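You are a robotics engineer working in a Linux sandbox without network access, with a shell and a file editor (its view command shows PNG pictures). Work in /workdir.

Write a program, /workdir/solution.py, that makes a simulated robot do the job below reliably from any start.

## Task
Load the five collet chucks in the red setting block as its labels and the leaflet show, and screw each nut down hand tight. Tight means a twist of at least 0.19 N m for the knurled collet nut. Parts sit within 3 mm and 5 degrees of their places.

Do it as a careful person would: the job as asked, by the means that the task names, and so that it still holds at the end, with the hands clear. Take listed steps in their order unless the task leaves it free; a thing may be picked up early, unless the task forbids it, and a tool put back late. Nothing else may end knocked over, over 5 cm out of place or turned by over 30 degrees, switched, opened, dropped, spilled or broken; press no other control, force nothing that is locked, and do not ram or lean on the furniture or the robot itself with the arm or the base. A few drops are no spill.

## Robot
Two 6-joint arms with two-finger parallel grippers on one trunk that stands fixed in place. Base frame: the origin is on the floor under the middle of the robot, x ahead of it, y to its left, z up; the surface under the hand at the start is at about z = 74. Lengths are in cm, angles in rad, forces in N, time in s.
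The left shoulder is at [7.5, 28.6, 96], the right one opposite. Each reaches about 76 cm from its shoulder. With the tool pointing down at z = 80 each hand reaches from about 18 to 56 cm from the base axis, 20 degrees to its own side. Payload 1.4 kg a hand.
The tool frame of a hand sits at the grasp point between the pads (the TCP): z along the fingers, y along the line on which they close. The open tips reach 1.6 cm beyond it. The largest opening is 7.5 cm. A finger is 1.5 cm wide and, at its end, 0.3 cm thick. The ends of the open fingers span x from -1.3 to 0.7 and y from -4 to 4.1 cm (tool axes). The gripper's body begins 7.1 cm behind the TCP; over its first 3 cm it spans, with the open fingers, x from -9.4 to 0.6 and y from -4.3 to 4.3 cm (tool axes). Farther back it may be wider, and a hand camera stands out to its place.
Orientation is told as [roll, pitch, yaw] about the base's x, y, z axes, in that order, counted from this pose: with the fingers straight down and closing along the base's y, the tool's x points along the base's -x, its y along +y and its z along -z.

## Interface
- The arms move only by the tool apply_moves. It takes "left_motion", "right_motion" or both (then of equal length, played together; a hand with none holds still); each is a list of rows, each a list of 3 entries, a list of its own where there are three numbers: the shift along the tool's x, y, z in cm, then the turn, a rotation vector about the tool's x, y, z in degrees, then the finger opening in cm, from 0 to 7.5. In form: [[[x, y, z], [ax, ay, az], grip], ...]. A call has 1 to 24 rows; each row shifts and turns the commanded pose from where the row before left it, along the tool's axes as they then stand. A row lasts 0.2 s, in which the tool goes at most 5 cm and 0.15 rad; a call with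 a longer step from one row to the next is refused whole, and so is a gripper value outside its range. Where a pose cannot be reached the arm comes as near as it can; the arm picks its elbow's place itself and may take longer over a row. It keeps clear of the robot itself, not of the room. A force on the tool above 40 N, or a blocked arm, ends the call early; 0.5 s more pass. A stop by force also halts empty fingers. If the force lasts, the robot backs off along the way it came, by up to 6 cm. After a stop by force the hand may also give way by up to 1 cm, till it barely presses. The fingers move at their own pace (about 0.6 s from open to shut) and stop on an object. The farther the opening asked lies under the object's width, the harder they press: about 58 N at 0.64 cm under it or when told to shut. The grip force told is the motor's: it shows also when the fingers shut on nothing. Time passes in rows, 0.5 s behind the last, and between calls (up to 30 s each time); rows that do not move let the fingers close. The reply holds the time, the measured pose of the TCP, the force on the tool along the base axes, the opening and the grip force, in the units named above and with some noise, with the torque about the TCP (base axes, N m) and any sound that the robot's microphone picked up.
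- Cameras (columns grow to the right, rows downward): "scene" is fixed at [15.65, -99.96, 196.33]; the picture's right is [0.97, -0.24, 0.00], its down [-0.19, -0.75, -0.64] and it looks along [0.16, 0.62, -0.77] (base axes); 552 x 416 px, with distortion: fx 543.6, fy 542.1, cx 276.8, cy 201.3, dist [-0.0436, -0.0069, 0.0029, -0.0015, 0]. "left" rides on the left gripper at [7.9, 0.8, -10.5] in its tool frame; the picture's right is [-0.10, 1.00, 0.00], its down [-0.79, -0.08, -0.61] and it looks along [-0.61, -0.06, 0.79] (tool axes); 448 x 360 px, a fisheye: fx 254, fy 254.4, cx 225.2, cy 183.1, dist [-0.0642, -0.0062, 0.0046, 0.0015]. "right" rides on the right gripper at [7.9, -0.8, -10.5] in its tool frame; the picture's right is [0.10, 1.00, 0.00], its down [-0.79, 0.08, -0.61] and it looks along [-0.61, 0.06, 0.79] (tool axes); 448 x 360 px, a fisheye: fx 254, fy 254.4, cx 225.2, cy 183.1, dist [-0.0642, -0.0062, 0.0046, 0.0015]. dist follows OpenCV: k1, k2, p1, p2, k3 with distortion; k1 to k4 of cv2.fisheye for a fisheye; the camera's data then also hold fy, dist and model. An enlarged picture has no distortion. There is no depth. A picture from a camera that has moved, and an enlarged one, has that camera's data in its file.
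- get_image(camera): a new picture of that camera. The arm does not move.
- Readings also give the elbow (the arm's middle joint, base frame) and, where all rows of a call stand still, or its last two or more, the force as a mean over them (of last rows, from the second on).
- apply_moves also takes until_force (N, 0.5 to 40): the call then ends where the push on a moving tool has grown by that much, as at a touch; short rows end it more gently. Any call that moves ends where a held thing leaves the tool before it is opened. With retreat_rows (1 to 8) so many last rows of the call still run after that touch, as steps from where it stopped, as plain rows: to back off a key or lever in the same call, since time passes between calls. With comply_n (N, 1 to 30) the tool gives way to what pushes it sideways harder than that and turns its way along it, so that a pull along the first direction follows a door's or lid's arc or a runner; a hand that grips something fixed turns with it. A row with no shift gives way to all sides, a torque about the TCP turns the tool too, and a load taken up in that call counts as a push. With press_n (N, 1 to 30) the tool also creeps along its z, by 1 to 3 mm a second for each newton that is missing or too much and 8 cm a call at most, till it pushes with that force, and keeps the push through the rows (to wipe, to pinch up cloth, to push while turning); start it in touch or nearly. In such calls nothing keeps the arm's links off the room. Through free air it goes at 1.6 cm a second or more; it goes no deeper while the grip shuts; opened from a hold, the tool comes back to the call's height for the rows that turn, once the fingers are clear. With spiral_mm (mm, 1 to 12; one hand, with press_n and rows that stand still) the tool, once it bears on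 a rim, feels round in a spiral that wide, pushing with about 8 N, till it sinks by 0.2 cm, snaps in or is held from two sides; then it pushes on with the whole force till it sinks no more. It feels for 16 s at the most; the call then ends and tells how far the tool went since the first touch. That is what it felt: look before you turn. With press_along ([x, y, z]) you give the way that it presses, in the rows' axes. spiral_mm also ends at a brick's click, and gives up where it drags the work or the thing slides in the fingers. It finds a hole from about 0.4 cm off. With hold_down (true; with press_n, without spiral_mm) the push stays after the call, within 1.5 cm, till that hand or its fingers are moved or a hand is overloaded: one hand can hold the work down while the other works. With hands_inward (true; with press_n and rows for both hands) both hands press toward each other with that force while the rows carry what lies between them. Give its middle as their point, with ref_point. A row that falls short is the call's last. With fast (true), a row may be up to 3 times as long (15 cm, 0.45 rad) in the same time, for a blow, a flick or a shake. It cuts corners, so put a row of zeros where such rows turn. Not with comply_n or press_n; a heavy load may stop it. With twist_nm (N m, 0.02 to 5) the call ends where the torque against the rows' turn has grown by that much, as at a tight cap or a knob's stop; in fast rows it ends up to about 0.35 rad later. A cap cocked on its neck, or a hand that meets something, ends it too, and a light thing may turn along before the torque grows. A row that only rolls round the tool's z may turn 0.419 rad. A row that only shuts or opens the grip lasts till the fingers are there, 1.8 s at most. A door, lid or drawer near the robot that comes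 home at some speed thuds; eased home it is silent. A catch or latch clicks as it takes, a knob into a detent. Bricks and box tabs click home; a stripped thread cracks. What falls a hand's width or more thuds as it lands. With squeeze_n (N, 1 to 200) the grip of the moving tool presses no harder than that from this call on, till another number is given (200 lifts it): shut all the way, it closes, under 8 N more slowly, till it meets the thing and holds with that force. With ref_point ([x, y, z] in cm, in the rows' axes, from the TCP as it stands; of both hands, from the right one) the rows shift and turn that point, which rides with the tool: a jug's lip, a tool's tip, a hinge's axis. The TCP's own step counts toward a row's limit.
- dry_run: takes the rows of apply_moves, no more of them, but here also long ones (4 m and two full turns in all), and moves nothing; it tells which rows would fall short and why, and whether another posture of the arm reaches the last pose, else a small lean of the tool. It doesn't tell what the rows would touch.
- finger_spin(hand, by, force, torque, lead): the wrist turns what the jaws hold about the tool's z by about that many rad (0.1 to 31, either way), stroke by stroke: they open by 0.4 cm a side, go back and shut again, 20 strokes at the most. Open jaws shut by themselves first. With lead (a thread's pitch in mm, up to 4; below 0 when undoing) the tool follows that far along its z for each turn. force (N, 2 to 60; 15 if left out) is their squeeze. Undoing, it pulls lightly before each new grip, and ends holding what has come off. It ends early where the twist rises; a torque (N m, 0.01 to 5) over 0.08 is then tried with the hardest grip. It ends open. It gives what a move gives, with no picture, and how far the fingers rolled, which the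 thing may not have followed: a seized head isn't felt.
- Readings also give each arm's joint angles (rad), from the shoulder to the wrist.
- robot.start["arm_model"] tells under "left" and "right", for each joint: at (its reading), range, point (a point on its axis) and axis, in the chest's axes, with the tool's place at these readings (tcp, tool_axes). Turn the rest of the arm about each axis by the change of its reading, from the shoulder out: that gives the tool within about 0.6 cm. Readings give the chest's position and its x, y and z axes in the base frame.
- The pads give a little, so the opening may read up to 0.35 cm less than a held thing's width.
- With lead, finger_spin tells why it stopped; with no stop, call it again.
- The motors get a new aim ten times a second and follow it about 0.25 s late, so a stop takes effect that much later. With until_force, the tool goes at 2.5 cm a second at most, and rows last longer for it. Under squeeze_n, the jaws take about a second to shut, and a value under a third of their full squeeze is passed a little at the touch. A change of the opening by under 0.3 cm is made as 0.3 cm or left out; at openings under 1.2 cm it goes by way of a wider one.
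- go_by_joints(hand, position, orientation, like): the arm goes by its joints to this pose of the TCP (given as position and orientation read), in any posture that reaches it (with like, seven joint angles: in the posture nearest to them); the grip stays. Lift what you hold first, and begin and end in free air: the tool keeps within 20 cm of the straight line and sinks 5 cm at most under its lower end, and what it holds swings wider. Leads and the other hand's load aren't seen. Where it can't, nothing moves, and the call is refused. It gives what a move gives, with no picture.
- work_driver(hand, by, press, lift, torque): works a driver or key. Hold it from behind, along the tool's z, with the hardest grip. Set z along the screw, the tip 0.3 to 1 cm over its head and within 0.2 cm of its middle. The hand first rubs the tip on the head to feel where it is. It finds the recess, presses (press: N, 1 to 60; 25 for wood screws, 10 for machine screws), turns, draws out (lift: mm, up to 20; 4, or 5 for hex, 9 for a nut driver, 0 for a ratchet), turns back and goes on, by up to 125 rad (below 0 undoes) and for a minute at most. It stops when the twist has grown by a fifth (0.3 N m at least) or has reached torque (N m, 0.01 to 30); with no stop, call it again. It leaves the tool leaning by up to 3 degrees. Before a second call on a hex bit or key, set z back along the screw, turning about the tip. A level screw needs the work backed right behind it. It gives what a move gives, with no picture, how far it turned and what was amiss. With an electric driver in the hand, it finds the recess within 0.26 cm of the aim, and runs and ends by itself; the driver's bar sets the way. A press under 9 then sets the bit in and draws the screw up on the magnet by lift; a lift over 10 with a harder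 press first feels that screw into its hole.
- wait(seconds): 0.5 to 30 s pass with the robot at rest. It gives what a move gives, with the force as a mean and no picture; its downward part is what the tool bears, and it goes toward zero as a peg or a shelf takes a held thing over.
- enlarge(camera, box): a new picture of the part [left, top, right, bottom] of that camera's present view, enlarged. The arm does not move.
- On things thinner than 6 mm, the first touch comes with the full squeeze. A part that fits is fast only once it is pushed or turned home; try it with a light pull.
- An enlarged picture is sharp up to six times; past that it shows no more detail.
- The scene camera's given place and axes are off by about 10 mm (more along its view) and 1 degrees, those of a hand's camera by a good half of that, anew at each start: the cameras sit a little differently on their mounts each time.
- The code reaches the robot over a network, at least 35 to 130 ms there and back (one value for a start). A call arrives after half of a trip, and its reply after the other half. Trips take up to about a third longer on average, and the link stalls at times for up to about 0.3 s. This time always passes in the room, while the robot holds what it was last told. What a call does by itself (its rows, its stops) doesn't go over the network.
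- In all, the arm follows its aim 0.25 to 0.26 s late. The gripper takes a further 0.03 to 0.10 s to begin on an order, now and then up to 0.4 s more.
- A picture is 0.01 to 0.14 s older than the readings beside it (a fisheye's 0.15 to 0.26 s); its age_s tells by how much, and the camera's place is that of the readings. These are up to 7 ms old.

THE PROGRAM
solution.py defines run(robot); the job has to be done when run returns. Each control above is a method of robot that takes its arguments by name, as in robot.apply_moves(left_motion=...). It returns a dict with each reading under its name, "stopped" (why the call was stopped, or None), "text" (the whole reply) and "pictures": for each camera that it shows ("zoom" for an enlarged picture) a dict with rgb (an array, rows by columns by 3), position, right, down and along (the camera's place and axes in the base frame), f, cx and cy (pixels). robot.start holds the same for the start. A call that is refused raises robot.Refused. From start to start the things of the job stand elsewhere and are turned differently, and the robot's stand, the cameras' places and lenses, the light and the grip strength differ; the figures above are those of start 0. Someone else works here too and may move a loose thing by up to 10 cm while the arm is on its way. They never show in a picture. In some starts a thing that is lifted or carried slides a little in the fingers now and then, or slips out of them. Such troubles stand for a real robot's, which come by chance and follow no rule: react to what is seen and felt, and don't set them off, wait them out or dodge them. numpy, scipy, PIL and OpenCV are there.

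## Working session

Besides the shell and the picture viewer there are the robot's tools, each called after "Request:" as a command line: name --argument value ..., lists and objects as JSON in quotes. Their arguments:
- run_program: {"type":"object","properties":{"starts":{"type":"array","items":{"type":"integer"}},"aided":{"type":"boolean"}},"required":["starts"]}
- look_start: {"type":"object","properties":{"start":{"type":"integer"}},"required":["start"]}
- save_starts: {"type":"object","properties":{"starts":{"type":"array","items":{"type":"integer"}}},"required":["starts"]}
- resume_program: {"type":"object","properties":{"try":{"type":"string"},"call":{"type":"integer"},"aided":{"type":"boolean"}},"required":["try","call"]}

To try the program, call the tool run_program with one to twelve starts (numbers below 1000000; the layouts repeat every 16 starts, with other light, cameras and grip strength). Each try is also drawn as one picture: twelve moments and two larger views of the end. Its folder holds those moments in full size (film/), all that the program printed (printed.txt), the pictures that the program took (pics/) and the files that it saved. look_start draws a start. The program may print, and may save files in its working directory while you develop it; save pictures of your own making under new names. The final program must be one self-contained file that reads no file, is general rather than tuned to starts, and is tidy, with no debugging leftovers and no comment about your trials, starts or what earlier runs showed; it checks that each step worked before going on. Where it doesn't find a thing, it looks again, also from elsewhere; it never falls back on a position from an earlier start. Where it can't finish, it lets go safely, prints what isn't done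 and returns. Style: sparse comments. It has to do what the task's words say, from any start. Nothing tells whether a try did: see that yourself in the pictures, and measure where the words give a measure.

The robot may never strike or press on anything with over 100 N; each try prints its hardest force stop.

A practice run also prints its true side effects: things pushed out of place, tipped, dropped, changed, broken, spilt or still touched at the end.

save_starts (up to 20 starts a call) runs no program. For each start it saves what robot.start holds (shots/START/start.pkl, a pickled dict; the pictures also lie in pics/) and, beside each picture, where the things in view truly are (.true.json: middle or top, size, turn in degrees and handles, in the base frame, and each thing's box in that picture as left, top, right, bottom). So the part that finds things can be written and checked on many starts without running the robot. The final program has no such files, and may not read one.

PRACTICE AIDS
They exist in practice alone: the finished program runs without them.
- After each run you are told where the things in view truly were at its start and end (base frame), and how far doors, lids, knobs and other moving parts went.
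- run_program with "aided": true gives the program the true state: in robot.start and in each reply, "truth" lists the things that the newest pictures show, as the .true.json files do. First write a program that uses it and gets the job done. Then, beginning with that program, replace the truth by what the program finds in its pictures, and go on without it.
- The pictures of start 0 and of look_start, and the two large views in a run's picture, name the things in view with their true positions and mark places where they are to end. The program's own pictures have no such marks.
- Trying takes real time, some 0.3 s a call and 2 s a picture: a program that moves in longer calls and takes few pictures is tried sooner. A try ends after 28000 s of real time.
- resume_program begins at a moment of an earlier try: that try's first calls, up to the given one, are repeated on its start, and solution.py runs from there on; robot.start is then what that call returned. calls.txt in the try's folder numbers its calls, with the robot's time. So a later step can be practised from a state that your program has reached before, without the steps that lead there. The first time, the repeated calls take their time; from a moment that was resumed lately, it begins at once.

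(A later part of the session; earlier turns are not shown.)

```bash
cd /workdir/dev; cat src/80_job.py; cat x_run.py harness.py build.py
```

```text
# ---------------------------------------------------------------- the job

CLUTTER = Thing("clutter", Shape(boxes=[span((15, 90), 80, (BENCH, BENCH + 4))]), frame())
PITCH, NUT_TRAVEL = 0.15, 0.64


class Station:
    """A pocket of the block, and the parts that are in it."""

    def __init__(self, block, pocket, size):
        self.block, self.size, self.parts, self.done = block, size, {}, set()
        self.base = block.pose @ frame(pos=np.r_[pocket, 0.75])

    def needs(self, kind):
        return kind, self.size * (kind in ("collet", "cutter"))

    def seat(self, kind):
        holder, height, mouth, drop = {"chuck": (None, 0, 6.9, 0.85), "collet": ("chuck", 10.25, 2.28, 1.2),
                                       "cutter": ("collet", 10.25, 3.66, 0.8),
                                       "nut": ("chuck", 12.35, CUTTERS[self.size].length - 2.1, 0)}[kind]
        return Seat(shifted(self.base, height * Z), self.parts.get(holder, self.block), mouth, drop)


class Job(Handler):
    def __init__(self, robot):
        super().__init__(robot)
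        self.stations = []

    def loose(self, kind):
        return [t for t in self.resting() if t.kind == kind and all(t is not s.parts.get(kind) for s in self.stations)]

    def missing(self):
        wanted = Counter(station.needs(kind) for station in self.stations for kind in KINDS)
        return list((wanted - Counter((thing.kind, thing.size) for thing in self.things)).elements())

    def get_bearings(self):
        """Looks over the bench, learns the arms' errors and finds the block, its labels and the parts."""
        left, right = self.arms
        self.drive({right: [own_side(right, PARK)]})
        views = []
        for poses in zip(SURVEY, SURVEY[::-1]):
            for arm in self.arms:
                arm.assume_free()
            self.drive({arm: [own_side(arm, q)] for arm, q in zip(self.arms, poses)})
            views += [Body.look(self, arm) for arm in self.arms]
        self.make_out(views)

    def make_out(self, views):
        tracks, tips, cloud = calibrate(views, self.arms)
        self.things = find_fixtures(Evidence(views), cloud)
        level(views, self.arms, tracks, tips, [thing for thing in self.things if thing.kind in FIXTURES])
        evidence, block = Evidence(views), self.things[0]
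        self.bench = bench_outline(evidence)
        self.stations = [Station(block, pocket, size) for pocket, size in zip(POCKETS, read_labels(evidence, block))]
        self.find_all(views)

    def find_all(self, views):
        """Finds the missing parts in pictures of the whole bench, and looks closer where these leave doubt."""
        evidence = Evidence(views, self.resting(), self.bench)
        sure, doubtful = find_parts(evidence, self.missing())
        self.things += sure
        self.note("found", [], [], sure, "doubtful", doubtful, "missing", self.missing())
        spots = [thing.middle for thing in doubtful[:2]] + leftovers(evidence) if self.missing() else []
        seen = []
        for spot in spots:
            if self.missing() and len(seen) < 8 and all(norm(spot - other) > 7 for other in seen):
                seen.append(spot)
                self.inspect(spot)

    def inspect(self, spot):
        """Looks for missing parts round a spot, from three sides."""
        views, arms = [], sorted(self.arms, key=lambda arm: -arm.side * spot[1])
        for arm in [arms[0], arms[0], arms[abs(spot[1]) < 20], arms[0]]:
            arm.grip = 7.5
            if len(views) < 3 and self.watch(arm, ring(spot, 3, [1.5]), [view.eye for view in views], [CLUTTER], steep=1.1, far=25):
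                views.append(self.look(arm))
        sure, doubtful = find_parts(Evidence(views, self.resting(), self.bench, spot[:2], 18), self.missing())
        self.things += sure
        self.note("inspect", views, sure + doubtful, spot, sure, [t.rating for t in sure], doubtful, [t.rating for t in doubtful])

    def search(self, kind):
        """Looks where parts were last seen, and then over the whole bench again."""
        if self.hints:
            while self.hints and self.missing():
                self.inspect(self.hints.pop())
            self.hints = []
            if all(other != kind for other, _ in self.missing()):
                return
        views = []
        for arm in self.arms:
            arm.grip = 7.5
            self.park(self.other(arm))
            for q in own_side(arm, SURVEY):
                if clearance(*arm_balls(arm, q, hand_balls(7.5)), self.in_the_way(arm), 3.0) > 2.0 and self.travel(arm, q):
                    views.append(self.look(arm))
        for old in [thing for thing in self.things[1:] if thing.kind in FIXTURES]:
            others = [thing for thing in self.things if thing.kind in PAINT and thing is not old]
            if fit(old, best_views(old, views, self.things, 8), leeway((0.3, 0.3, 0), 0, 0.01), 0.6, blockers=self.things) < 0.6 * old.rating:
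                old.pose = (find_fixture(old.kind, Evidence(views), others) or old).pose
        self.find_all(views)

    def transfer(self, move, station=None):
        part, seat = move.part, move.seat
        self.note("MOVE", [], [], part, move.arm, move.cost, "to", station and station.size, seat.place[:3, 3], move.grip[2, 3], np.degrees(np.arccos(-move.grip[2, 2])))
        self.pick(move)
        self.put(move.arm, seat, station.parts["cutter"] if station and part.kind == "nut" else None)
        if station:
            station.parts[part.kind] = part
        elif fit(part, [self.look_at(move.arm, part.corners, 2.0)], freedom(part, 0.4, 0.1), 1.0, blockers=self.things) < 0.5:
            self.lose(part)

    def fetch(self, part, stations):
        """Brings a part from an awkward place to a better one, if there is a way."""
        planner, seats = self.planner(), [s.seat(part.kind) for s in stations if s.needs(part.kind)[1] == part.size]
        move = planner.relay(part, seats) or planner.relay(part, seats, True)
        if move:
            self.transfer(move)
        return bool(move)

    def fetch_early(self, stage):
        """Brings forward the parts that will be out of reach once the block has been filled up to their turn."""
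        things = [thing for thing in self.things if thing.kind in PAINT]
        for kind in KINDS:
            planner = Planner(self.arms, things, self.bench)
            for part in self.loose(kind) if KINDS.index(kind) > KINDS.index(stage) and kind != "cutter" else ():
                if planner.least_take(part) > AWKWARD:
                    self.fetch(part, self.stations)
            things = things + [new_part(*s.needs(kind), s.seat(kind).pose()) for s in self.stations]

    def place_next(self, kind, stations):
        """Puts the handiest part of this kind in, or moves it to a better place first."""
        planner, parts = self.planner(), self.loose(kind)
        if not parts or self.hints:
            return self.search(kind)
        moves = {(part, station): planner.move(part, station.seat(kind))
                 for part in parts for station in stations if station.needs(kind)[1] == part.size}
        table = [[min(moves[part, station].cost, 12) if (part, station) in moves else NEVER for station in stations] for part in parts]
        pairs = sorted(((parts[i], stations[j]) for i, j in zip(*linear_sum_assignment(table))), key=lambda pair: moves[pair].cost)
        options = [(moves[pairs[0]], pairs[0][1])]
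        for tight, (part, station) in itertools.product((False, True), pairs):
            if min(move.cost for move, _ in options) > (3 * AWKWARD if tight or len(options) > 1 else AWKWARD + 2 * self.whim):
                relay = planner.relay(part, [s.seat(kind) for s in stations if (part, s) in moves][:3], tight)
                options += [(relay, None)] * bool(relay) + [(planner.move(part, station.seat(kind), tight), station)]
        move, station = min(options, key=lambda option: option[0].cost)
        if move.cost >= NEVER:
            raise Trouble(f"no hand can take the {kind}")
        return self.transfer(move, station)

    def gone(self, station, part):
        del station.parts[part.kind]
        self.lose(part)
        return Trouble(f"the {part.kind} is not in its seat")

    def engage(self, station):
        """Turns a chuck until its slots drop over the keys."""
        chuck, seat = station.parts["chuck"], station.seat("chuck")
        for attempt in range(6):
            arm = min(self.arms, key=lambda a: norm(a.tool[:3, 3] - chuck.middle))
            height, views = self.locate(chuck, seat, (0, 0.85))
            if height is None:
                raise self.gone(station, chuck)
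            if height < 0.35:
                chuck.pose = seat.pose()
                return
            chuck.pose = seat.pose(0.85)
            if max(unit(view.eye - chuck.middle)[2] for view in views) < 0.85 and self.watch(arm, ring(chuck.foot, 2.1, [9.3]), steep=1.4, far=18):
                views = [self.look_at(arm, chuck.corners)]
                fit(chuck, views, leeway(0), 0.45, 0.25, self.things)
            off = wrap(heading(seat.place[:3, 0]) - slot_yaw(chuck, views, self.things), np.pi)
            self.note("slot", views, [], np.degrees(off))
            arm, foot, stroke = self.surround(chuck, off + np.copysign(0.22 + 0.12 * attempt, off), chuck)
            width = arm.grip
            self.twist(arm, foot, stroke, 0.35, lambda t: min(8 * t, 1) * 0.6, 0.25, 15)
            self.let_go(arm, width)
        raise Trouble("the chuck does not drop over the keys")

    def tighten(self, station):
        """Screws a nut down until the torque stops two strokes in a row."""
        nut, seat = station.parts["nut"], station.seat("nut")
        height, _ = self.locate(nut, seat, (0, -0.3, -NUT_TRAVEL, 0.3))
        if height is None:
            raise self.gone(station, nut)
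        nut.pose = seat.pose(max(min(height, 0) - 0.1, -NUT_TRAVEL))
        arm, foot, stroke = self.surround(nut, -2.5, seat.holder)
        start, width, stops, total = arm.tool, arm.grip, 0, 0.0
        due = 2 * np.pi * (height + NUT_TRAVEL) / PITCH
        while stops < 2 and total < due + 10:
            turned, stopped = self.twist(arm, foot, stroke, 0.4 if stops else 0.7, lambda t: 0.1 * t * abs(stroke), 0.35, 12 if total < due + 4 else 20)
            stops, total = (stops + 1 if turned > -0.7 else 1) * stopped, total - turned
            self.set_grip(arm, width)
            if stops < 2:
                start = shifted(start, max(PITCH * turned / (2 * np.pi), seat.place[2, 3] - NUT_TRAVEL - nut.foot[2]) * Z)
                nut.pose = seat.pose(max(nut.foot[2] - seat.place[2, 3] + PITCH * turned / (2 * np.pi), -NUT_TRAVEL))
                way = [swung(start, about(Z, t * turned), foot) for t in np.linspace(1, 0, 12)[1:]]
                self.drive({arm: arm.inverse(np.array(way))[0]}, fresh=True)
        self.let_go(arm, width)
        height, _ = self.locate(nut, seat, (0, -0.3, -NUT_TRAVEL))
        self.note("tightened", [], [], stops, total / 2 / np.pi, height)
        if stops < 2 or height is None or height > 0.2 - NUT_TRAVEL:
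            raise Trouble("the nut is not down tight")

    def finish(self, kind, station):
        """Brings a part that has been put in home, and checks it."""
        part, seat = station.parts[kind], station.seat(kind)
        if kind == "chuck":
            self.engage(station)
        elif kind == "nut":
            self.tighten(station)
        else:
            height, _ = self.locate(part, seat, (0, seat.drop, 2))
            if height is None:
                raise self.gone(station, part)
            if height > 0.27:
                del station.parts[kind]
                raise Trouble(f"the {kind} is not home")
            part.pose = seat.pose()
        station.done.add(kind)

    def set_aside(self, arm):
        """Puts the held part back into the stand, or down on the bench."""
        part, planner = arm.load, self.planner()
        seats = planner.rests(part, 12)
        for stand in (thing for thing in self.things if thing.kind == "stand" and part.kind == "cutter"):
            places = [frame(pos=stand.point(x, y, 0.4)) for x, y in STAND_HOLES]
            seats += [Seat(place, stand, 2.2, 0.5) for place in places if norm(place[:3, 3] - part.origin) < 1]
        table = inverse(arm.hold)[None], np.array([arm.width])
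        self.put(arm, min(seats, key=lambda s: grip_costs(arm, s.pose(s.drop), table, HIGH_HOVER, planner.things, True).min() - 5 * bool(s.holder)))

    def recover(self):
        """Frees both hands after a step has failed."""
        self.wait()
        for arm in self.arms:
            arm.assume_free()
            if arm.load and abs(arm.load.distance(arm.tool[:3, 3] + arm.width / 2 * arm.tool[:3, 1])) < 2 and arm.width > 0.35:
                self.slide(arm, shifted(arm.tool, lift_for(arm.load, self.resting()) * Z), 0.3)
                self.set_aside(arm)
            elif arm.grip == 0:
                if arm.load:
                    self.lose(arm.load)
                arm.load = None
                self.let_go(arm, max(arm.width, 1.0) + SPARE)

    def load(self, kind):
        """Does one step of the leaflet at all five pockets."""
        failures, early = 0, True
        for _ in range(60):
            stations = [station for station in self.stations if kind not in station.done]
            if not stations:
                return
            try:
                if any(arm.load or arm.grip == 0 for arm in self.arms):
                    self.recover()
                begun = [station for station in stations if kind in station.parts]
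                if begun:
                    self.finish(kind, begun[0])
                    failures = self.whim = 0
                elif early:
                    self.fetch_early(kind)
                    early = False
                else:
                    self.place_next(kind, stations)
            except (Trouble, self.robot.Refused) as trouble:
                self.note("TROUBLE", [], [], trouble)
                failures += 1
                self.whim, early = 0.5 * (failures - 1), early and failures < 3
                if failures > 8:
                    raise Trouble(trouble) from None
            self.save()
        raise Trouble(f"the {kind}s cannot all be found")

    def wind_up(self):
        """Puts down what is still held, and takes the hands away from the work."""
        for step in (self.recover, self.recover, *(functools.partial(self.park, arm) for arm in self.arms)):
            try:
                step()
            except (Trouble, self.robot.Refused) as trouble:
                print("While clearing the hands:", trouble)

    def work(self):
        try:
            if not self.stations:
                self.get_bearings()
            for kind in KINDS:
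                self.load(kind)
        except (Trouble, self.robot.Refused) as trouble:
            print("Stopped:", trouble)
        self.wind_up()
        undone = [f"{kind} for {station.size} mm" for kind in KINDS for station in self.stations if kind not in station.done]
        print("Not done: " + (", ".join(undone) or "the whole job") if undone or not self.stations else "All five chucks are loaded and tight.")


def run(robot):
    Job(robot).work()
class Leave(BaseException):
    pass


def run(robot):
    import types, sys
    m, live = sys.modules.get(__name__), "/workdir/dev/live.py"
    m = types.SimpleNamespace(**globals())
    stamp = lambda: os.path.getmtime(live) if os.path.exists(live) else 0
    seen, job = stamp(), spied(Job)(robot, RESUME(robot) if "RESUME" in globals() else None)
    while True:
        save = job.save
        def check(tag=""):
            save(tag)
            if os.path.exists("/workdir/dev/STOP") or os.path.exists("STOP") or stamp() != seen: raise Leave
        job.save = check
        job.SKIP = job.SKIP + ("save", "SKIP")
        try:
            job.work(); break
        except Leave:
            pass
        except Exception:
            traceback.print_exc(file=job.log); job.log.flush(); print(traceback.format_exc()[-400:])
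            for _ in range(600):
                if os.path.exists("/workdir/dev/STOP") or os.path.exists("STOP") or stamp() != seen: break
                time.sleep(2)
        if stamp() == seen: break
        seen = stamp(); time.sleep(0.5)
        state = m.flat({k: v for k, v in vars(job).items() if k not in job.SKIP}, {})
        m = types.ModuleType("live%d" % seen); sys.modules[m.__name__] = m
        exec(compile(open(live).read(), live, "exec"), vars(m))
        new = object.__new__(m.spied(m.Job))
        vars(new).update({k: v for k, v in vars(job).items() if k in job.SKIP and k not in ("save", "SKIP")}, **m.unflat(state, {}))
        job = new; job.note("RELOADED")
    job.note("END")
import pickle, time, os, traceback
np.set_printoptions(precision=2, suppress=True, linewidth=220)


class Spy:
    def __init__(self, robot, log):
        self._r, self._log, self.start, self.Refused, self.n = robot, log, robot.start, robot.Refused, 0

    def __getattr__(self, name):
        def call(**kw):
            r = getattr(self._r, name)(**kw)
            self.n += 1
            if name != 'enlarge':
                with open('moves.pkl', 'ab') as f: pickle.dump((self.n, name, kw, {k: v for k, v in r.items() if k not in ('pictures', 'truth')}), f)
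            if r.get("stopped"):
                print("  call", self.n, name, {k: v for k, v in kw.items() if "motion" not in k and k not in ("press_along", "ref_point")}, "->", r.get("stopped"), file=self._log, flush=True)
            if "sound" in r["text"]:
                print("  SOUND", self.n, r["text"][r["text"].index("sound"):][:120].replace("\n", " "), file=self._log, flush=True)
            return r
        return call


def fmt(x):
    if isinstance(x, (float, np.floating)): return "%.2f" % x
    if isinstance(x, Thing): return "%s%s@%s" % (x.kind, x.size or "", x.middle.round(1))
    if isinstance(x, Arm): return x.name
    if isinstance(x, (list, tuple)): return "(" + " ".join(map(fmt, x)) + ")"
    return str(x)


SHAPES = dict(block=BLOCK, rack=RACK, stand=STAND, strip=STRIP, leaflet=LEAFLET, chuck=CHUCK, nut=NUT, **{"collet%d" % z: COLLETS[z] for z in SIZES}, **{"cutter%d" % z: CUTTERS[z] for z in SIZES})
SHAPES.update(fl=FINGERS[1], fr=FINGERS[-1], hand=HAND, **{"link%d" % i: s for i, s in enumerate(LINKS)})


def flat(o, memo):
    """Plain containers only, so that any later version of the code can load it."""
    if id(o) in memo: return memo[id(o)]
    if o is TRUNK or o is CLUTTER: return None
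    if isinstance(o, Shape):
        return {"__shape": [k for k, v in SHAPES.items() if v is o][0]}
    if type(o).__name__ in ("Arm", "View", "Thing", "Seat", "Move", "Station"):
        memo[id(o)] = d = {"__cls": type(o).__name__}
        d["v"] = {k: flat(v, memo) for k, v in vars(o).items()}
        return d
    if isinstance(o, dict): return {"__dict": [(flat(k, memo), flat(v, memo)) for k, v in o.items()]}
    if isinstance(o, (list, tuple, set)): return type(o)(flat(v, memo) for v in o) if not isinstance(o, set) else {"__set": [flat(v, memo) for v in o]}
    return o


def unflat(o, memo):
    if isinstance(o, dict):
        if id(o) in memo: return memo[id(o)]
        if "__shape" in o: return SHAPES[o["__shape"]]
        if "__set" in o: return {unflat(v, memo) for v in o["__set"]}
        if "__dict" in o: return {unflat(k, memo): unflat(v, memo) for k, v in o["__dict"]}
        memo[id(o)] = x = object.__new__(globals()[o["__cls"]])
        vars(x).update({k: unflat(v, memo) for k, v in o["v"].items()})
        return x
    if isinstance(o, (list, tuple)): return type(o)(unflat(v, memo) for v in o)
    return o


def overlay(v, things, blockers=(), sc=1):
    im = (255 * (v.rgb / 255.) ** 0.7).astype(np.uint8)
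    if sc != 1: im = cv2.resize(im, None, fx=sc, fy=sc, interpolation=cv2.INTER_CUBIC)
    for t, col in zip(things, itertools.cycle([(255, 0, 255), (0, 255, 0), (0, 200, 255)])):
        if not len(t.shape.rims) + len(t.shape.lines): continue
        for u in Probes(t, v, t.middle, list(blockers), 130).uv:
            cv2.circle(im, tuple(np.int32((u * sc + (sc - 1) / 2) * 16)), 12, col, -1, cv2.LINE_AA, 4)
    return im


def spied(cls):
    class Dev(cls):
        SKIP = ("robot", "log", "reply", "t0", "evidence", "shot", "c0")

        def __init__(self, robot, resume=None):
            self.log, self.t0, self.shot, self.c0 = open("log.txt", "a"), time.time(), 0, time.process_time()
            if resume is None:
                super().__init__(Spy(robot, self.log))
            else:
                self.robot, self.reply = Spy(robot, self.log), robot.start
                n, state = pickle.load(open(resume, "rb"))
                vars(self).update(unflat(state, {}))
                self.robot.n = n
                self.take(robot.wait(seconds=0.5)); self.robot.n += 1

        def note(self, tag, views=(), things=(), *what):
            name = ""
            if len(views):
                self.shot += 1
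                name = "n%03d_%s" % (self.shot, tag)
                ims = [overlay(v, things, getattr(self, "things", [])) for v in views]
                cv2.imwrite(name + ".jpg", np.hstack(ims)[..., ::-1], [cv2.IMWRITE_JPEG_QUALITY, 88])
                pickle.dump(flat((list(views), list(things), list(self.things)), {}), open(name + ".pkl", "wb"))
            print("[%d t%.0f r%.0f c%.0f]" % (self.robot.n, self.reply["clock"], time.time() - self.t0, time.process_time() - self.c0), name or tag, *map(fmt, what), file=self.log, flush=True)

        def save(self, tag=""):
            pickle.dump((self.robot.n, flat({k: v for k, v in vars(self).items() if k not in self.SKIP}, {})), open("state%04d.pkl" % self.robot.n, "wb"))
            self.note("SAVED " + tag)

        def feel(self, arm):
            return np.array(self.reply.get(arm.name + "_mean force", self.reply[arm.name + "_ft_force"])), np.array(self.reply[arm.name + "_torque"])
    return Dev
"""build.py [extras]: dev build (notes kept).  build.py final: the tidy file."""
import glob,sys,re
def text(extra=()):
    return ''.join(open(f).read().strip('\n')+'\n\n\n' for f in sorted(glob.glob('/workdir/dev/src/*.py'))+list(extra))
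def final():
    s=text().replace('    def note(self, *what):\n        pass\n\n','')
    return ''.join(l for l in s.splitlines(True) if not re.match(r'\s*self\.(note|save)\(',l))
if __name__=='__main__':
    open('/workdir/dev/sol.py','w').write(text(['/workdir/dev/harness.py']))
    if sys.argv[1:]==['live']:
        s=text(['/workdir/dev/harness.py']);compile(s,'live','exec');open('/workdir/dev/live.py','w').write(s);sys.argv.pop()
    s=final() if sys.argv[1:]==['final'] else text(['/workdir/dev/'+f for f in ['harness.py','x_run.py']+sys.argv[1:]])
    compile(s,'solution','exec');open('/workdir/solution.py','w').write(s.rstrip()+'\n')
```

```bash
cd /workdir/dev; cat src/35_fit.py src/40_find.py
```

```text
# ---------------------------------------------------------------- fitting shapes to pictures

def leeway(shift, tilt=0.0, spin=0.0, axes=np.eye(3)):
    """Columns of likely shifts and turns: one standard deviation along and about each of these axes."""
    turns = np.r_[np.broadcast_to(tilt, 2), spin]
    return np.kron(np.eye(2), axes) * np.r_[np.broadcast_to(shift, 3), turns]


def moved(pose, step, centre):
    return shifted(swung(pose, turn(step[3:]), centre), step[:3])


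def toned(view, step):
    shrink = max(step, 1.0)
    image = np.float32(255 * (np.arange(256) / 255) ** 0.6)[view.rgb]
    return cv2.GaussianBlur(image, (0, 0), 0.45 * shrink + 0.25)


class Probes:
    """A thing's edge points in one picture, and how they move with its pose."""

    def __init__(self, thing, view, centre, blockers, count):
        self.view, self.scale = view, view.f / max((centre - view.eye) @ view.pose[:3, 2], 5)
        extent = min(4 * thing.shape.hull[3:].sum(), 900 / self.scale)
        points, ways = thing.edges(view.eye, max(2.5 * extent / count, 2.5 / self.scale))
        keep = view.inside(view.project(points), 4) & ((points - view.eye) @ view.pose[:3, 2] > 3)
        keep[keep] = ~hidden(points[keep], view.eye, [b for b in blockers + view.fingers if b is not thing])
        self.points, self.uv = points[keep], view.project(points[keep])
        self.along = unit(view.project(self.points + 0.01 * ways[keep]) - self.uv)
        self.normal = self.along[:, ::-1] * [-1, 1]
        rate = np.stack([view.project(self.points + 0.01 * a) - self.uv for a in np.eye(3)], -1) / 0.01
        self.rate = np.concatenate([rate, -rate @ skew(self.points - centre)], -1)

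    def strength(self, steps, blur):
        """Mean contrast across the edges, for each of many changes of the pose."""
        image = toned(self.view, blur * self.scale)
        gx, gy = (cv2.Sobel(image, -1, *d) * max(blur * self.scale, 1.5) / 4 for d in ((1, 0), (0, 1)))
        ones = np.ones(3, np.float32)
        tensor = np.dstack([(gx * gx) @ ones, (gx * gy) @ ones, (gy * gy) @ ones])
        xx, xy, yy = np.moveaxis(sample(tensor, self.uv + np.moveaxis(self.rate @ steps.T, -1, 0)), -1, 0)
        nx, ny = np.float32(self.normal.T)
        square = np.maximum(nx * nx * xx + 2 * nx * ny * xy + ny * ny * yy, 0)
        contrast = np.maximum(np.sqrt(square) - 1.5 * np.sqrt(abs(xx + yy - square)), 0)
        return (contrast / (contrast + 14)).sum(1)

    def peaks(self, reach):
        """Offsets (pixels) and weights of the edges found across each point."""
        step = max(reach * self.scale / 12, 0.7)
        half = max(int(reach * self.scale / step), 3) + 2
        grid = (np.arange(-half, half + 1)[:, None, None] * self.normal[:, None, None]
                + np.array([-1.4, 0, 1.4])[:, None] * self.along[:, None, None])
        colour = sample(toned(self.view, step), self.uv[:, None, None] + step * grid).mean(2)
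        slope = norm(colour[:, 2:] - colour[:, :-2])
        before, here, after = slope[:, :-2], slope[:, 1:-1], slope[:, 2:]
        offsets = np.arange(2 - half, half - 1) + np.clip(0.5 * (after - before) / (2 * here - before - after + 1e-6), -1, 1)
        sharp = np.maximum(here - 0.6 * ndimage.uniform_filter1d(slope, 9)[:, 1:-1] - 0.6, 0)
        weights = ((here > before) & (here >= after)) * sharp / (sharp + 5)
        best = np.argsort(-weights, axis=1)[:, :4]
        return step * np.take_along_axis(offsets, best, 1), np.take_along_axis(weights, best, 1), step


def fit(thing, views, free, reach=0.5, slack=0.0, blockers=(), centre=None, count=220):
    """Moves a thing, as far as free allows, until its edges meet those in the pictures.

    With slack, each camera may shift by about that much too. Gives the share of the edges that were met.
    """
    blockers, free = list(blockers), free[:, norm(free.T) > 0]
    local = carry(inverse(thing.pose), [thing.middle if centre is None else centre])[0]
    k = free.shape[1]
    state, met = np.zeros(k + 2 * len(views)), 0.0

    def shift(step):
        state[:] += step
        thing.pose = moved(thing.pose, free @ step[:k], thing.point(*local))
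        for view, by in zip(views, step[k:].reshape(-1, 2)):
            view.pose = shifted(view.pose, -slack * view.pose[:3, :2] @ by)

    def probes():
        return [Probes(thing, view, thing.point(*local), blockers, count) for view in views]

    if reach > 0.35 and k:
        seen = [p for p in probes() if len(p.uv)]
        tries = np.random.default_rng(0).normal(size=(700, k))
        best = np.zeros(k)
        for wide, blur in ((1.0, reach / 5), (0.3, reach / 9)):
            options = best + wide * np.vstack([np.zeros(k), tries[:int(700 * wide)]])
            score = sum(p.strength(options @ free.T, blur) for p in seen) / (sum(len(p.uv) for p in seen) + 1)
            best = options[np.argmax(score - 0.004 * (options ** 2).sum(1))]
        shift(np.r_[best, np.zeros(2 * len(views))])
    for near in [r for r in (0.45, 0.22) if r < 1.5 * reach] + [0.1]:
        rows, found, weights, fine = [], [], [], []
        for i, p in enumerate(probes()):
            if len(p.uv):
                offsets, strong, step = p.peaks(near)
                row = np.zeros((len(p.uv), len(state)))
                row[:, :k] = np.einsum("ni,nij->nj", p.normal, p.rate) @ free / p.scale
                row[:, k + 2 * i:k + 2 * i + 2] = p.normal * slack
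                rows.append(row), found.append(offsets / p.scale), weights.append(strong)
                fine.append(np.full((len(row), 1), max(0.8 * step / p.scale, 0.018)))
        if not rows:
            return 0.0
        rows, found, weights, fine = map(np.vstack, (rows, found, weights, fine))
        step = np.zeros(len(state))
        for wide in near * np.geomspace(0.5, 0.08, 9):
            sigma = np.maximum(wide, fine)
            likely = weights * np.exp(-0.5 * ((found - (rows @ step)[:, None]) / sigma) ** 2)
            share = likely / (likely.sum(1, keepdims=True) + 0.12) / (3 * sigma ** 2)
            step = np.linalg.solve((rows * share.sum(1)[:, None]).T @ rows + np.eye(len(state)),
                                   rows.T @ (share * found).sum(1) - state)
        met = np.minimum(likely.max(1) / 0.35, 1).sum() / max(len(rows), 25)
        shift(step)
    return float(met)


# ---------------------------------------------------------------- finding things

WOOD, DARK, STEEL, WHITE, RED, YELLOW, GREEN, BLUE, PURPLE, UNSEEN, ANY = range(11)
TINTS = {6: [RED], 8: [YELLOW], 9: [GREEN], 10: [BLUE], 12: [WHITE, STEEL]}
COATS = {6: [YELLOW], 8: [STEEL, WHITE, WOOD], 9: [DARK, STEEL], 10: [DARK], 12: [PURPLE]}
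PAINT = {"block": (RED, DARK, DARK), "leaflet": (WHITE,), "rack": (BLUE,), "stand": (BLUE,), "strip": (BLUE,)}
CELL, SURE = 0.3, 0.45


def covered(view):
    """The pixels that the robot's hands and arms take up."""
    mask = np.zeros(view.rgb.shape[:2], np.uint8)
    for thing in view.fingers:
        for box in thing.shape.boxes:
            corners = carry(thing.pose, box[:3] + box[3:] * CUBE)
            if ((corners - view.eye) @ view.pose[:3, 2]).min() > 1:
                cv2.fillConvexPoly(mask, cv2.convexHull(np.int32(np.clip(view.project(corners), -4000, 4000))), 1)
    return mask > 0


def colour_classes(view):
    """The class of each pixel, judged against the colour of the bench in the same picture."""
    spots = np.mgrid[24:71:1.5, -57:57:1.5, BENCH:BENCH + 1].reshape(3, -1).T
    uv = view.project(spots)
    seen = sample(view.rgb, uv[view.inside(uv) & (uv[:, 1] < 300) & ((spots - view.eye) @ view.pose[:3, 2] > 3)]).astype(float)
    seen = seen[(seen[:, 0] > 1.06 * seen[:, 2]) & (seen[:, 0] < 1.3 * seen[:, 1]) & (seen[:, 1] > 70)]
    if len(seen) < 10:
        return np.full(view.rgb.shape[:2], UNSEEN, np.uint8)
    wood = np.median(seen[seen[:, 1] >= np.percentile(seen[:, 1], 35)], axis=0)
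    r, light, b = np.moveaxis(np.log((cv2.GaussianBlur(view.rgb, (0, 0), 0.5) + np.float32(12)) / np.float32(wood + 12)), -1, 0)
    r, b = r - light, b - light
    rules = [(r > 0.36, RED), ((r < -0.28) & (b < 0.1), GREEN), (b < -0.28, YELLOW), (b - r > 0.5, BLUE),
             ((b > 0.26) & (r > 0.05), PURPLE), (light + 1.6 * np.clip(0.13 - b, 0, 0.2) < -0.72, DARK),
             ((b > 0.065) & (light > -0.2), WHITE), (b > 0.065, STEEL)]
    out = np.select(*zip(*rules), WOOD).astype(np.uint8)
    out[covered(view)] = UNSEEN
    return out


def depth_picture(view, fixtures, bench):
    """For every other pixel, the depth of the nearest fixture and the colour that it would show (any, off the bench)."""
    u, v = np.meshgrid(*(np.arange(0.5, n, 2, dtype=np.float32) for n in view.size))
    rays = np.dstack([(u - view.centre[0]) / view.f, (v - view.centre[1]) / view.f, np.ones_like(u)]).astype(np.float32)
    depth, tint = np.full(u.shape, 1e3, np.float32), np.full(u.shape, UNSEEN, np.uint8)
    if bench is not None:
        ways = rays @ view.pose[:3, :3].T
        tint[beyond(bench, view.eye + ways * (BENCH - view.eye[2]) / np.minimum(ways[..., 2:], -1e-3)) > 0] = ANY
    for thing in fixtures:
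        local = inverse(thing.pose) @ view.pose
        pace = 1 / (rays @ np.float32(local[:3, :3].T) + np.float32(1e-7)).transpose(2, 0, 1)
        for box, colour in zip(thing.shape.boxes, PAINT[thing.kind]):
            middle = np.float32(box[:3] - local[:3, 3])[:, None, None] * pace
            half = np.float32(box[3:] + 0.1)[:, None, None] * abs(pace)
            near, far = (middle - half).max(0), (middle + half).min(0)
            hit = (near < far) & (near > 0) & (near < depth)
            depth[hit], tint[hit] = near[hit], colour
    return depth, tint


class Evidence:
    """Votes of several pictures on the colour at any point, and maps of them over a patch of the bench."""

    def __init__(self, views, things=(), bench=None, middle=(46, 0), half=(38, 72)):
        self.views, self.pictures, self.known, self.layers = list(views), [], [], {}
        self.fixtures = [thing for thing in things if thing.kind in PAINT]
        ranges = (np.arange(m - h, m + h, CELL) for m, h in zip(middle, np.broadcast_to(half, 2)))
        self.grid = np.stack(np.meshgrid(*ranges, indexing="ij"), -1)
        self.ground, self.paint = np.full(self.grid.shape[:2], BENCH), np.full(self.grid.shape[:2], WOOD)
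        self.usable = np.ones(self.ground.shape, bool) if bench is None else beyond(bench, self.grid) < 1.0
        for thing in self.fixtures:
            local = carry(inverse(thing.pose), self.at(BENCH))
            if thing.kind == "leaflet":
                self.usable &= (local[..., 0] < -1.5) | (abs(local[..., 1]) > 24.5)
                continue
            for box, colour in list(zip(thing.shape.boxes, PAINT[thing.kind]))[::-1]:
                inside = (abs(local[..., :2]) < box[3:5]).all(-1)
                self.ground[inside], self.paint[inside] = BENCH + box[2] + box[5], colour
        for view in views:
            classes = colour_classes(view)
            depth, tint = (a.repeat(2, 0).repeat(2, 1) for a in depth_picture(view, self.fixtures, bench))
            classes[(classes == tint) | (tint == ANY) & np.isin(classes, (DARK, STEEL, WHITE, YELLOW))] += UNSEEN
            self.pictures.append((classes, depth.astype(np.float16)))
        self.explain([thing for thing in things if thing.kind not in PAINT])

    @property
    def things(self):
        return self.fixtures + self.known

    def at(self, height):
        return np.dstack([self.grid, np.broadcast_to(height, self.grid.shape[:2])])

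    def spot(self, cell, height=0.0):
        return np.r_[self.grid[cell], self.ground[cell] + height]

    def explain(self, parts):
        """Takes the pixels of known parts out of the vote."""
        ring = about(Z, np.arange(10) * np.pi / 5)[..., 0]
        for part in parts:
            rings = carry(part.pose, np.array([ring * (r + 0.08) + z * Z for z, r in part.shape.outline]))
            for view, (classes, _) in zip(self.views, self.pictures):
                if (part.middle - view.eye) @ view.pose[:3, 2] > 7:
                    uv = np.int32(np.rint(view.project(rings)))
                    for pair in np.concatenate([uv[:-1], uv[1:]], 1):
                        cv2.fillConvexPoly(classes, cv2.convexHull(pair), UNSEEN)
        self.known += parts
        self.layers = {} if parts else self.layers

    def layer(self, height):
        if height not in self.layers:
            self.layers[height] = np.float16(self.votes(self.at(self.ground + height))[0] * self.usable[..., None])
        return np.float32(self.layers[height])

    def solid(self, height):
        """The share of the pictures that see something other than the ground through each cell at this height."""
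        votes = self.layer(height)
        others = (np.arange(UNSEEN) != WOOD) & (np.arange(UNSEEN) != self.paint[..., None])
        return (votes * others).sum(-1) * (self.ground < BENCH + 1)

    def votes(self, points, normals=None):
        flat = np.float32(points).reshape(-1, 3)
        tally = np.zeros((len(flat), 2 * UNSEEN + 1), np.float32)
        for view, (classes, depth) in zip(self.views, self.pictures):
            x, y, z = ((flat - np.float32(view.eye)) @ np.float32(view.pose[:3, :3])).T
            scale = np.float32(view.f) / np.maximum(z, 1)
            u, v = x * scale + np.float32(view.centre[0] + 0.5), y * scale + np.float32(view.centre[1] + 0.5)
            which = np.nonzero((z > 8) & (u > 0) & (v > 0) & (u < view.size[0]) & (v < view.size[1]))[0]
            if normals is not None:
                which = which[(unit(view.eye - flat[which]) * normals[which]).sum(1) > 0.25]
            pixel = v[which].astype(int), u[which].astype(int)
            tally[which, classes[pixel]] += (z[which] < depth[pixel] + 0.5) * np.minimum(scale[which] / 8, 2) ** 2
        doubtful = tally[:, UNSEEN + 1:2 * UNSEEN]
        tally = tally[:, :UNSEEN] + 0.15 * np.pad(doubtful, ((0, 0), (1, 0)))
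        weight = tally.sum(1, keepdims=True)
        return (tally / (weight + 0.15)).reshape(*np.shape(points)[:-1], UNSEEN), weight.reshape(np.shape(points)[:-1])

    def shares(self, thing, bands, rim=()):
        """How much of some bands (z, r) round a thing, and of some rings on its top, shows each colour."""
        out = about(Z, np.arange(12) * np.pi / 6)[..., 0]
        points = carry(thing.pose, np.vstack([out * r + z * Z for z, r in [*bands, *rim]]))
        votes, weight = self.votes(points, np.vstack([out] * len(bands) + [Z] * 12 * len(rim)) @ thing.pose[:3, :3].T)
        return weight @ votes / (weight.sum() + 0.5)


def bench_outline(evidence):
    """The lines (a, b, c) that bound the bench's top."""
    wood = ndimage.binary_opening(evidence.layer(0.0)[..., WOOD] > 0.6, iterations=6)
    labels = ndimage.label(wood)[0]
    inner = labels[(abs(evidence.grid - (45, 0)) < (15, 40)).all(-1) & wood]
    return ConvexHull(cv2.boxPoints(cv2.minAreaRect(np.float32(evidence.grid[np.isin(labels, inner)])))).equations


def beyond(outline, points):
    return functools.reduce(np.maximum, (np.asarray(points)[..., :2] @ line[:2] + line[2] for line in outline))


def peaks(score, count, apart, least):
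    score, out = np.array(score, np.float32), []
    while len(out) < count and score.max() > least:
        at = np.unravel_index(score.argmax(), score.shape)
        out.append(at)
        cv2.circle(score, (int(at[1]), int(at[0])), int(apart / CELL), -9, -1)
    return out


def matches(maps, patterns, reach, yaws=(0,)):
    """The best match of some patterns on some maps at each cell, and its yaw. A pattern is a function of x and y."""
    offsets = np.arange(-int(reach / CELL), int(reach / CELL) + 1) * CELL
    dx, dy = np.meshgrid(offsets, offsets, indexing="ij")
    best, best_yaw = np.full(maps[0].shape, -9, np.float32), np.zeros(maps[0].shape)
    for yaw in yaws:
        x, y = dx * np.cos(yaw) + dy * np.sin(yaw), dy * np.cos(yaw) - dx * np.sin(yaw)
        score = 0
        for picture, pattern in zip(maps, patterns):
            inner, outer = pattern(x, y)
            outer = outer & ~inner
            score = score + cv2.filter2D(np.float32(picture), -1, np.float32(inner / inner.sum() - 0.7 * outer / max(outer.sum(), 1)))
        best_yaw[score > best] = yaw
        best = np.maximum(best, score)
    return best / len(maps), best_yaw


def best_views(thing, views, blockers, count=5):
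    spots = np.vstack([thing.middle, (thing.corners + 2 * thing.middle) / 3])
    rated = []
    for view in views:
        seen = view.inside(view.project(spots)) & ((spots - view.eye) @ view.pose[:3, 2] > 5)
        if seen.any():
            seen &= ~hidden(spots, view.eye, [b for b in blockers if b is not thing] + view.fingers)
            rated.append((seen.mean() ** 2 * min(view.f / norm(thing.middle - view.eye), 25), view))
    rated.sort(key=lambda r: -r[0])
    return [view for rate, view in rated[:count] if rate > max(1, 0.35 * rated[0][0])]


def find_fixture(kind, evidence, others):
    shape = FIXTURES[kind]
    box = shape.boxes[0]
    votes = evidence.votes(evidence.at(BENCH + box[2] + box[5]))[0][..., PAINT[kind][0]]
    for other in others:
        body = other.shape.boxes[0]
        votes[box_distance(carry(inverse(other.pose), evidence.at(BENCH + body[2])), body) < 0.2] = 0

    def pattern(x, y):
        holes = sum(np.hypot(x - a, y - b) < r for _, r, a, b in shape.rims) > 0
        return (abs(x) < box[3]) & (abs(y) < box[4]) & ~np.array(holes), (abs(x) < box[3] + 1.2) & (abs(y) < box[4] + 1.2)

    score, yaw = matches([votes], [pattern], np.hypot(box[3], box[4]) + 1.5, np.radians(np.arange(-90, 90, 3)))
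    options = []
    for at, flip in itertools.product(peaks(score, 2, 3, 0.15), (0, np.pi) if shape is RACK else (0,)):
        thing = Thing(kind, shape, frame(about(Z, yaw[at] + flip), np.r_[evidence.grid[at], BENCH]))
        thing.rating = fit(thing, best_views(thing, evidence.views, others, 8), leeway(0.35, 0, 0.02), 0.8, blockers=others)
        options.append((thing.rating + score[at], thing))
    return max(options, key=lambda o: o[0])[1] if options else None


def find_leaflet(cloud, block):
    points = cloud[(abs(cloud[:, 0] - block.foot[0] - 26) < 20) & (abs(cloud[:, 2] - BENCH - 15) < 12)]
    best = (11, None)
    for yaw in np.arange(-0.7, 0.7, 0.02):
        rot = about(Z, yaw) @ about(Y, np.radians(30))
        depth = points @ rot[:, 0]
        near = abs(depth[:, None] - depth) < 0.6
        if len(points) and near.sum(1).max() > best[0]:
            best = (near.sum(1).max(), rot, points[near[near.sum(1).argmax()]])
    if best[1] is None:
        return None
    local = best[2] @ best[1]
    local = local[abs(local[:, 1] - np.median(local[:, 1])) < 30]
    middle = best[1] @ [local[:, 0].mean(), (local[:, 1].min() + local[:, 1].max()) / 2, 0]
    return Thing("leaflet", LEAFLET, frame(best[1], middle + best[1][:, 2] * (BENCH - middle[2]) / best[1][2, 2]))


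def find_fixtures(evidence, cloud):
    found = []
    for kind in FIXTURES:
        found += filter(None, [find_fixture(kind, evidence, found)])
    if not found or found[0].kind != "block":
        raise Trouble("the setting block is not in sight")
    return found + list(filter(None, [find_leaflet(cloud, found[0])]))


def read_labels(evidence, block):
    """The size that the colour of each pocket's label asks for."""
    band = np.array([(-3.2, y, z) for y in np.linspace(-2.4, 2.4, 13) for z in (6.0, 6.3, 6.6)])
    votes = [evidence.votes(carry(block.pose, band + y * Y))[0].mean(0) for _, y in POCKETS]
    return max(itertools.permutations(SIZES), key=lambda sizes: sum(v[TINTS[size]].sum() for v, size in zip(votes, sizes)))


def lying(shape, middle, yaw, rise=0.0):
    rot = about(Z, yaw) @ about(Y, np.pi / 2 - rise)
    return frame(rot, middle - shape.length / 2 * rot[:, 2])


def standing(shape, foot):
    """The poses of a part on its foot and on its head."""
    return [frame(pos=foot), frame(about(X, np.pi), foot + shape.length * Z)]


def disc(inner, outer):
    return lambda x, y: (np.hypot(x, y) < inner, np.hypot(x, y) < outer)


def outline_of(shape, border):
    def pattern(x, y):
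        away = shape.distance(np.stack([y, 0 * y, x + shape.length / 2], -1)).clip(0) * (abs(y) > 0.8 * shape.radius * (shape is not CHUCK))
        away = np.maximum(away, abs(x) - shape.length / 2)
        return away <= 0.1, away < border
    return pattern


def chuck_dark(x, y):
    x = x + 6.25
    return ((abs(x - 8.1) < 1) & (abs(y) < 2.1) | (abs(x - 9.7) < 0.6) & (abs(y) < 1.2) | (abs(x - 1.1) < 1.1) & (abs(y) < 0.45),
            (abs(x - 7) < 6.3) & (abs(y) < 2.9))


def guesses(kind, shape, evidence, count):
    """Groups of poses in which a part of this kind may lie or stand; of each group one may be right."""
    fixtures, spot = {thing.kind: thing for thing in evidence.fixtures}, evidence.spot
    yaws, flips = np.radians(np.arange(0, 180, 6)), (0, np.pi)
    if kind == "chuck":
        maps = [evidence.layer(2.0)[..., DARK] * (evidence.ground < BENCH + 1), evidence.solid(2.0)]
        score, yaw = matches(maps, [chuck_dark, outline_of(CHUCK, 1.2)], 8, np.r_[yaws, yaws + np.pi])
        for at in peaks(score, count + 4, 2, 0.2):
            yield [lying(CHUCK, spot(at, height), yaw[at], rise) for height, rise in ((2.15, 0), (1.9, 0.227))]
        for x, y in RACK_HOLES if "rack" in fixtures else ():
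            yield [frame(pos=np.r_[fixtures["rack"].point(x, y, 0)[:2], BENCH + 0.72])]
        return
    if kind == "nut":
        score = matches([evidence.layer(h)[..., DARK] for h in (1.0, 2.0)], [disc(1.6, 2.8)] * 2, 3)[0]
        for at in peaks(score * (evidence.ground < BENCH + 1), count + 3, 2.2, 0.25):
            yield standing(NUT, spot(at))
    if kind == "collet":
        for at in peaks(matches([evidence.solid(3.4)], [disc(0.8, 2)], 2)[0], count + 3, 1.5, 0.15):
            yield [frame(pos=spot(at))]
        for x, y in PEGS if "strip" in fixtures else ():
            yield [frame(pos=fixtures["strip"].point(x, y, 0.8))]
    score, yaw = matches([evidence.solid(round(shape.radius, 1))], [outline_of(shape, 1.0)], shape.length / 2 + 2, yaws)
    for at in peaks(score, count + 1, 1.5, 0.22):
        yield [lying(shape, spot(at, shape.radius), yaw[at] + flip) for flip in flips] + standing(shape, spot(at))[1:] * (kind == "collet")


def likeness(thing, evidence):
    """How well the colours agree with a part in this pose."""
    if thing.kind == "chuck":
        return min(evidence.shares(thing, [(7.5, 2.3), (8.85, 2.3), (9.7, 1.33)])[DARK],
                   1 - evidence.shares(thing, [(3.5, 1.07), (5.5, 1.37), (10.8, 1.33), (11.8, 1.38)])[[BLUE, RED]].sum())
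    if thing.kind == "nut":
        return evidence.shares(thing, [(0.5, 1.75), (1.5, 1.75), (2.1, 1.6)])[DARK]
    if thing.kind == "collet":
        ring = evidence.shares(thing, [(2.9, 0.975)], [(3.66, 0.72), (3.66, 0.68)])
        body = evidence.shares(thing, [(0.8, 0.975), (1.6, 0.975)])
        others = [tints[0] for size, tints in TINTS.items() if size not in (thing.size, 12)]
        return min(1.3 * ring[TINTS[thing.size]].sum() - 2 * ring[others].sum(), 1 - body[[RED, YELLOW, GREEN]].sum())
    return evidence.shares(thing, [(thing.shape.length - d, thing.shape.radius * 0.5) for d in (0.8, 1.5, 2.2)])[COATS[thing.size]].sum()


def freedom(thing, shift, rise=0.05):
    """Leeway of a part at rest."""
    if abs(thing.axis[2]) > 0.8:
        return leeway((shift, shift, rise), 0.012)
    return leeway((shift, shift, rise), (0, 0.012), shift * 1.2 / thing.shape.length, about(Z, heading(thing.axis)))


def clash(a, b):
    line = carry(a.pose, np.outer(np.linspace(0.1, 0.9, 7) * a.shape.length, Z))
    return b.distance(line).min() < 0.4 or norm(a.middle - b.middle) < 1.5


def rate(options, evidence, shift=0.25):
    """Fits the likeliest of these parts to the pictures; each gets a rating."""
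    options = [(likeness(t, evidence), t) for t in options if not any(clash(t, k) for k in evidence.known)]
    options = [t for like, t in sorted(options, key=lambda o: -o[0])[:3] if like > max(0.2, 0.6 * max(o[0] for o in options))]
    views = options and best_views(options[0], evidence.views, evidence.things)
    for thing in options if views else ():
        thing.rating = fit(thing, views, freedom(thing, shift), 2 * shift, blockers=evidence.things, count=120)
        thing.rating *= min(likeness(thing, evidence), 0.7) / 0.7
    return options


def find_in_stand(evidence, stand, sizes):
    """Which of these cutters stands in which hole."""
    table = {}
    for size, (x, y) in itertools.product(sizes, STAND_HOLES):
        cutter = new_part("cutter", size, frame(pos=stand.point(x, y, 0.4)))
        above = evidence.shares(cutter, [(cutter.shape.length + d, 0.1) for d in (0.7, 1.2)])[[DARK, YELLOW, PURPLE]].sum()
        rate([cutter], evidence, 0.1)
        cutter.rating *= 1 - above
        table[size, (x, y)] = cutter
    holes = max(itertools.permutations(STAND_HOLES, len(sizes)), key=lambda h: sum(table[key].rating for key in zip(sizes, h)))
    return [table[key] for key in zip(sizes, holes)]


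def find_parts(evidence, missing):
    """Looks for these (kind, size) of parts; gives those that it is sure of, and the doubtful ones."""
    missing, sure, doubtful = list(missing), [], []

    def choose(rated, least=SURE):
        chosen = []
        for thing in sorted(rated, key=lambda t: -t.rating):
            if thing.rating > 0.2 and (thing.kind, thing.size) in missing and not any(clash(thing, t) for t in chosen):
                (chosen if thing.rating > least else doubtful).append(thing)
                if thing.rating > least:
                    missing.remove((thing.kind, thing.size))
        evidence.explain(chosen)
        sure.extend(chosen)

    for stand in (t for t in evidence.fixtures if t.kind == "stand"):
        choose(find_in_stand(evidence, stand, [size for kind, size in missing if kind == "cutter"]), 0.3)
    for kind in ("chuck", "nut", "collet", "cutter"):
        wanted = [size for other, size in missing if other == kind]
        for sizes in [[size] for size in wanted] if kind == "cutter" else [set(wanted)] * bool(wanted):
            groups = guesses(kind, new_part(kind, min(sizes), None).shape, evidence, len(wanted))
            choose([t for poses in groups for t in rate([new_part(kind, size, pose) for pose in poses for size in sizes], evidence)])
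    return sure, [t for t in doubtful if not any(clash(t, other) for other in sure)]


def leftovers(evidence):
    """Places where something unexplained shows, then places that no picture shows well; the largest first."""
    low = ndimage.binary_erosion(evidence.usable & (evidence.ground < BENCH + 1), iterations=3)
    for part in evidence.known:
        low &= part.distance(evidence.at(part.middle[2])) > 1.0
    blind = np.clip(1 - evidence.votes(evidence.at(BENCH + 1.5))[1] / 1.5, 0, 1)
    odd = np.maximum(evidence.solid(1.0) - 0.3, evidence.solid(3.4)) * (1 - blind)
    return [evidence.spot(at, 1.5) for picture, least in ((odd, 0.15), (blind, 0.25))
            for at in peaks(cv2.blur(np.float32(picture * low), (7, 7)), 5, 7, least)]


def level(views, arms, tracks, tips, things):
    """Calibrates again, now with the known heights of things that rest on the bench."""
    rows, heights = [], []
    for thing in things:
        number = tracks[0].max() + 1 + len(heights)
        trials = [(views.index(view), copy.copy(view)) for view in best_views(thing, views, things, 7)]
        seen = [(number, i, trial.own_rays(trial.project(thing.middle))) for i, trial in trials
                if fit(thing, [trial], leeway(0), 0.35, 0.2, things, count=120) > 0.4]
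        if len(seen) > 2:
            rows += seen
            heights.append((number, thing.middle[2] + BENCH - thing.foot[2]))
    if rows:
        adjust(views, arms, [np.concatenate([a, b]) for a, b in zip(tracks, zip(*rows))], tips, np.repeat([0.004, 0.002, 0.0012], 3), heights)
    for thing in things:
        thing.pose[2, 3] = BENCH
        thing.rating = fit(thing, best_views(thing, views, things, 8), leeway((0.3, 0.3, 0), 0, 0.01), 0.6, blockers=things)


def slot_yaw(chuck, views, blockers):
    """The heading of the slots in an upright chuck's flange: there its top differs from its usual colour."""
    yaws, radii = np.radians(np.arange(360)), np.array([1.85, 1.95, 2.05, 2.15])
    points = chuck.foot + 9.1 * Z + radii[:, None, None] * about(Z, yaws)[..., 0]
    odd = np.zeros(points.shape[:2])
    for view in views:
        uv, scale = view.project(points), view.f / norm(chuck.middle - view.eye)
        seen = view.inside(uv) & ~hidden(points.reshape(-1, 3) + 0.1 * Z, view.eye, blockers + view.fingers).reshape(odd.shape)
        if seen.mean() > 0.2:
            colours = sample(toned(view, 0.04 * scale), uv)
            unlike = np.minimum(norm(colours - np.median(colours[seen], axis=0)) / 25, 1)
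            odd += (unlike - 0.45) * seen * min(scale / 25, 1) * unit(view.eye - chuck.middle)[2] ** 2
    inside = abs(radii[:, None, None] * np.sin(yaws[:180, None] - yaws)) < 0.8
    return yaws[(inside * odd[:, None]).sum((0, 2)).argmax()]
```

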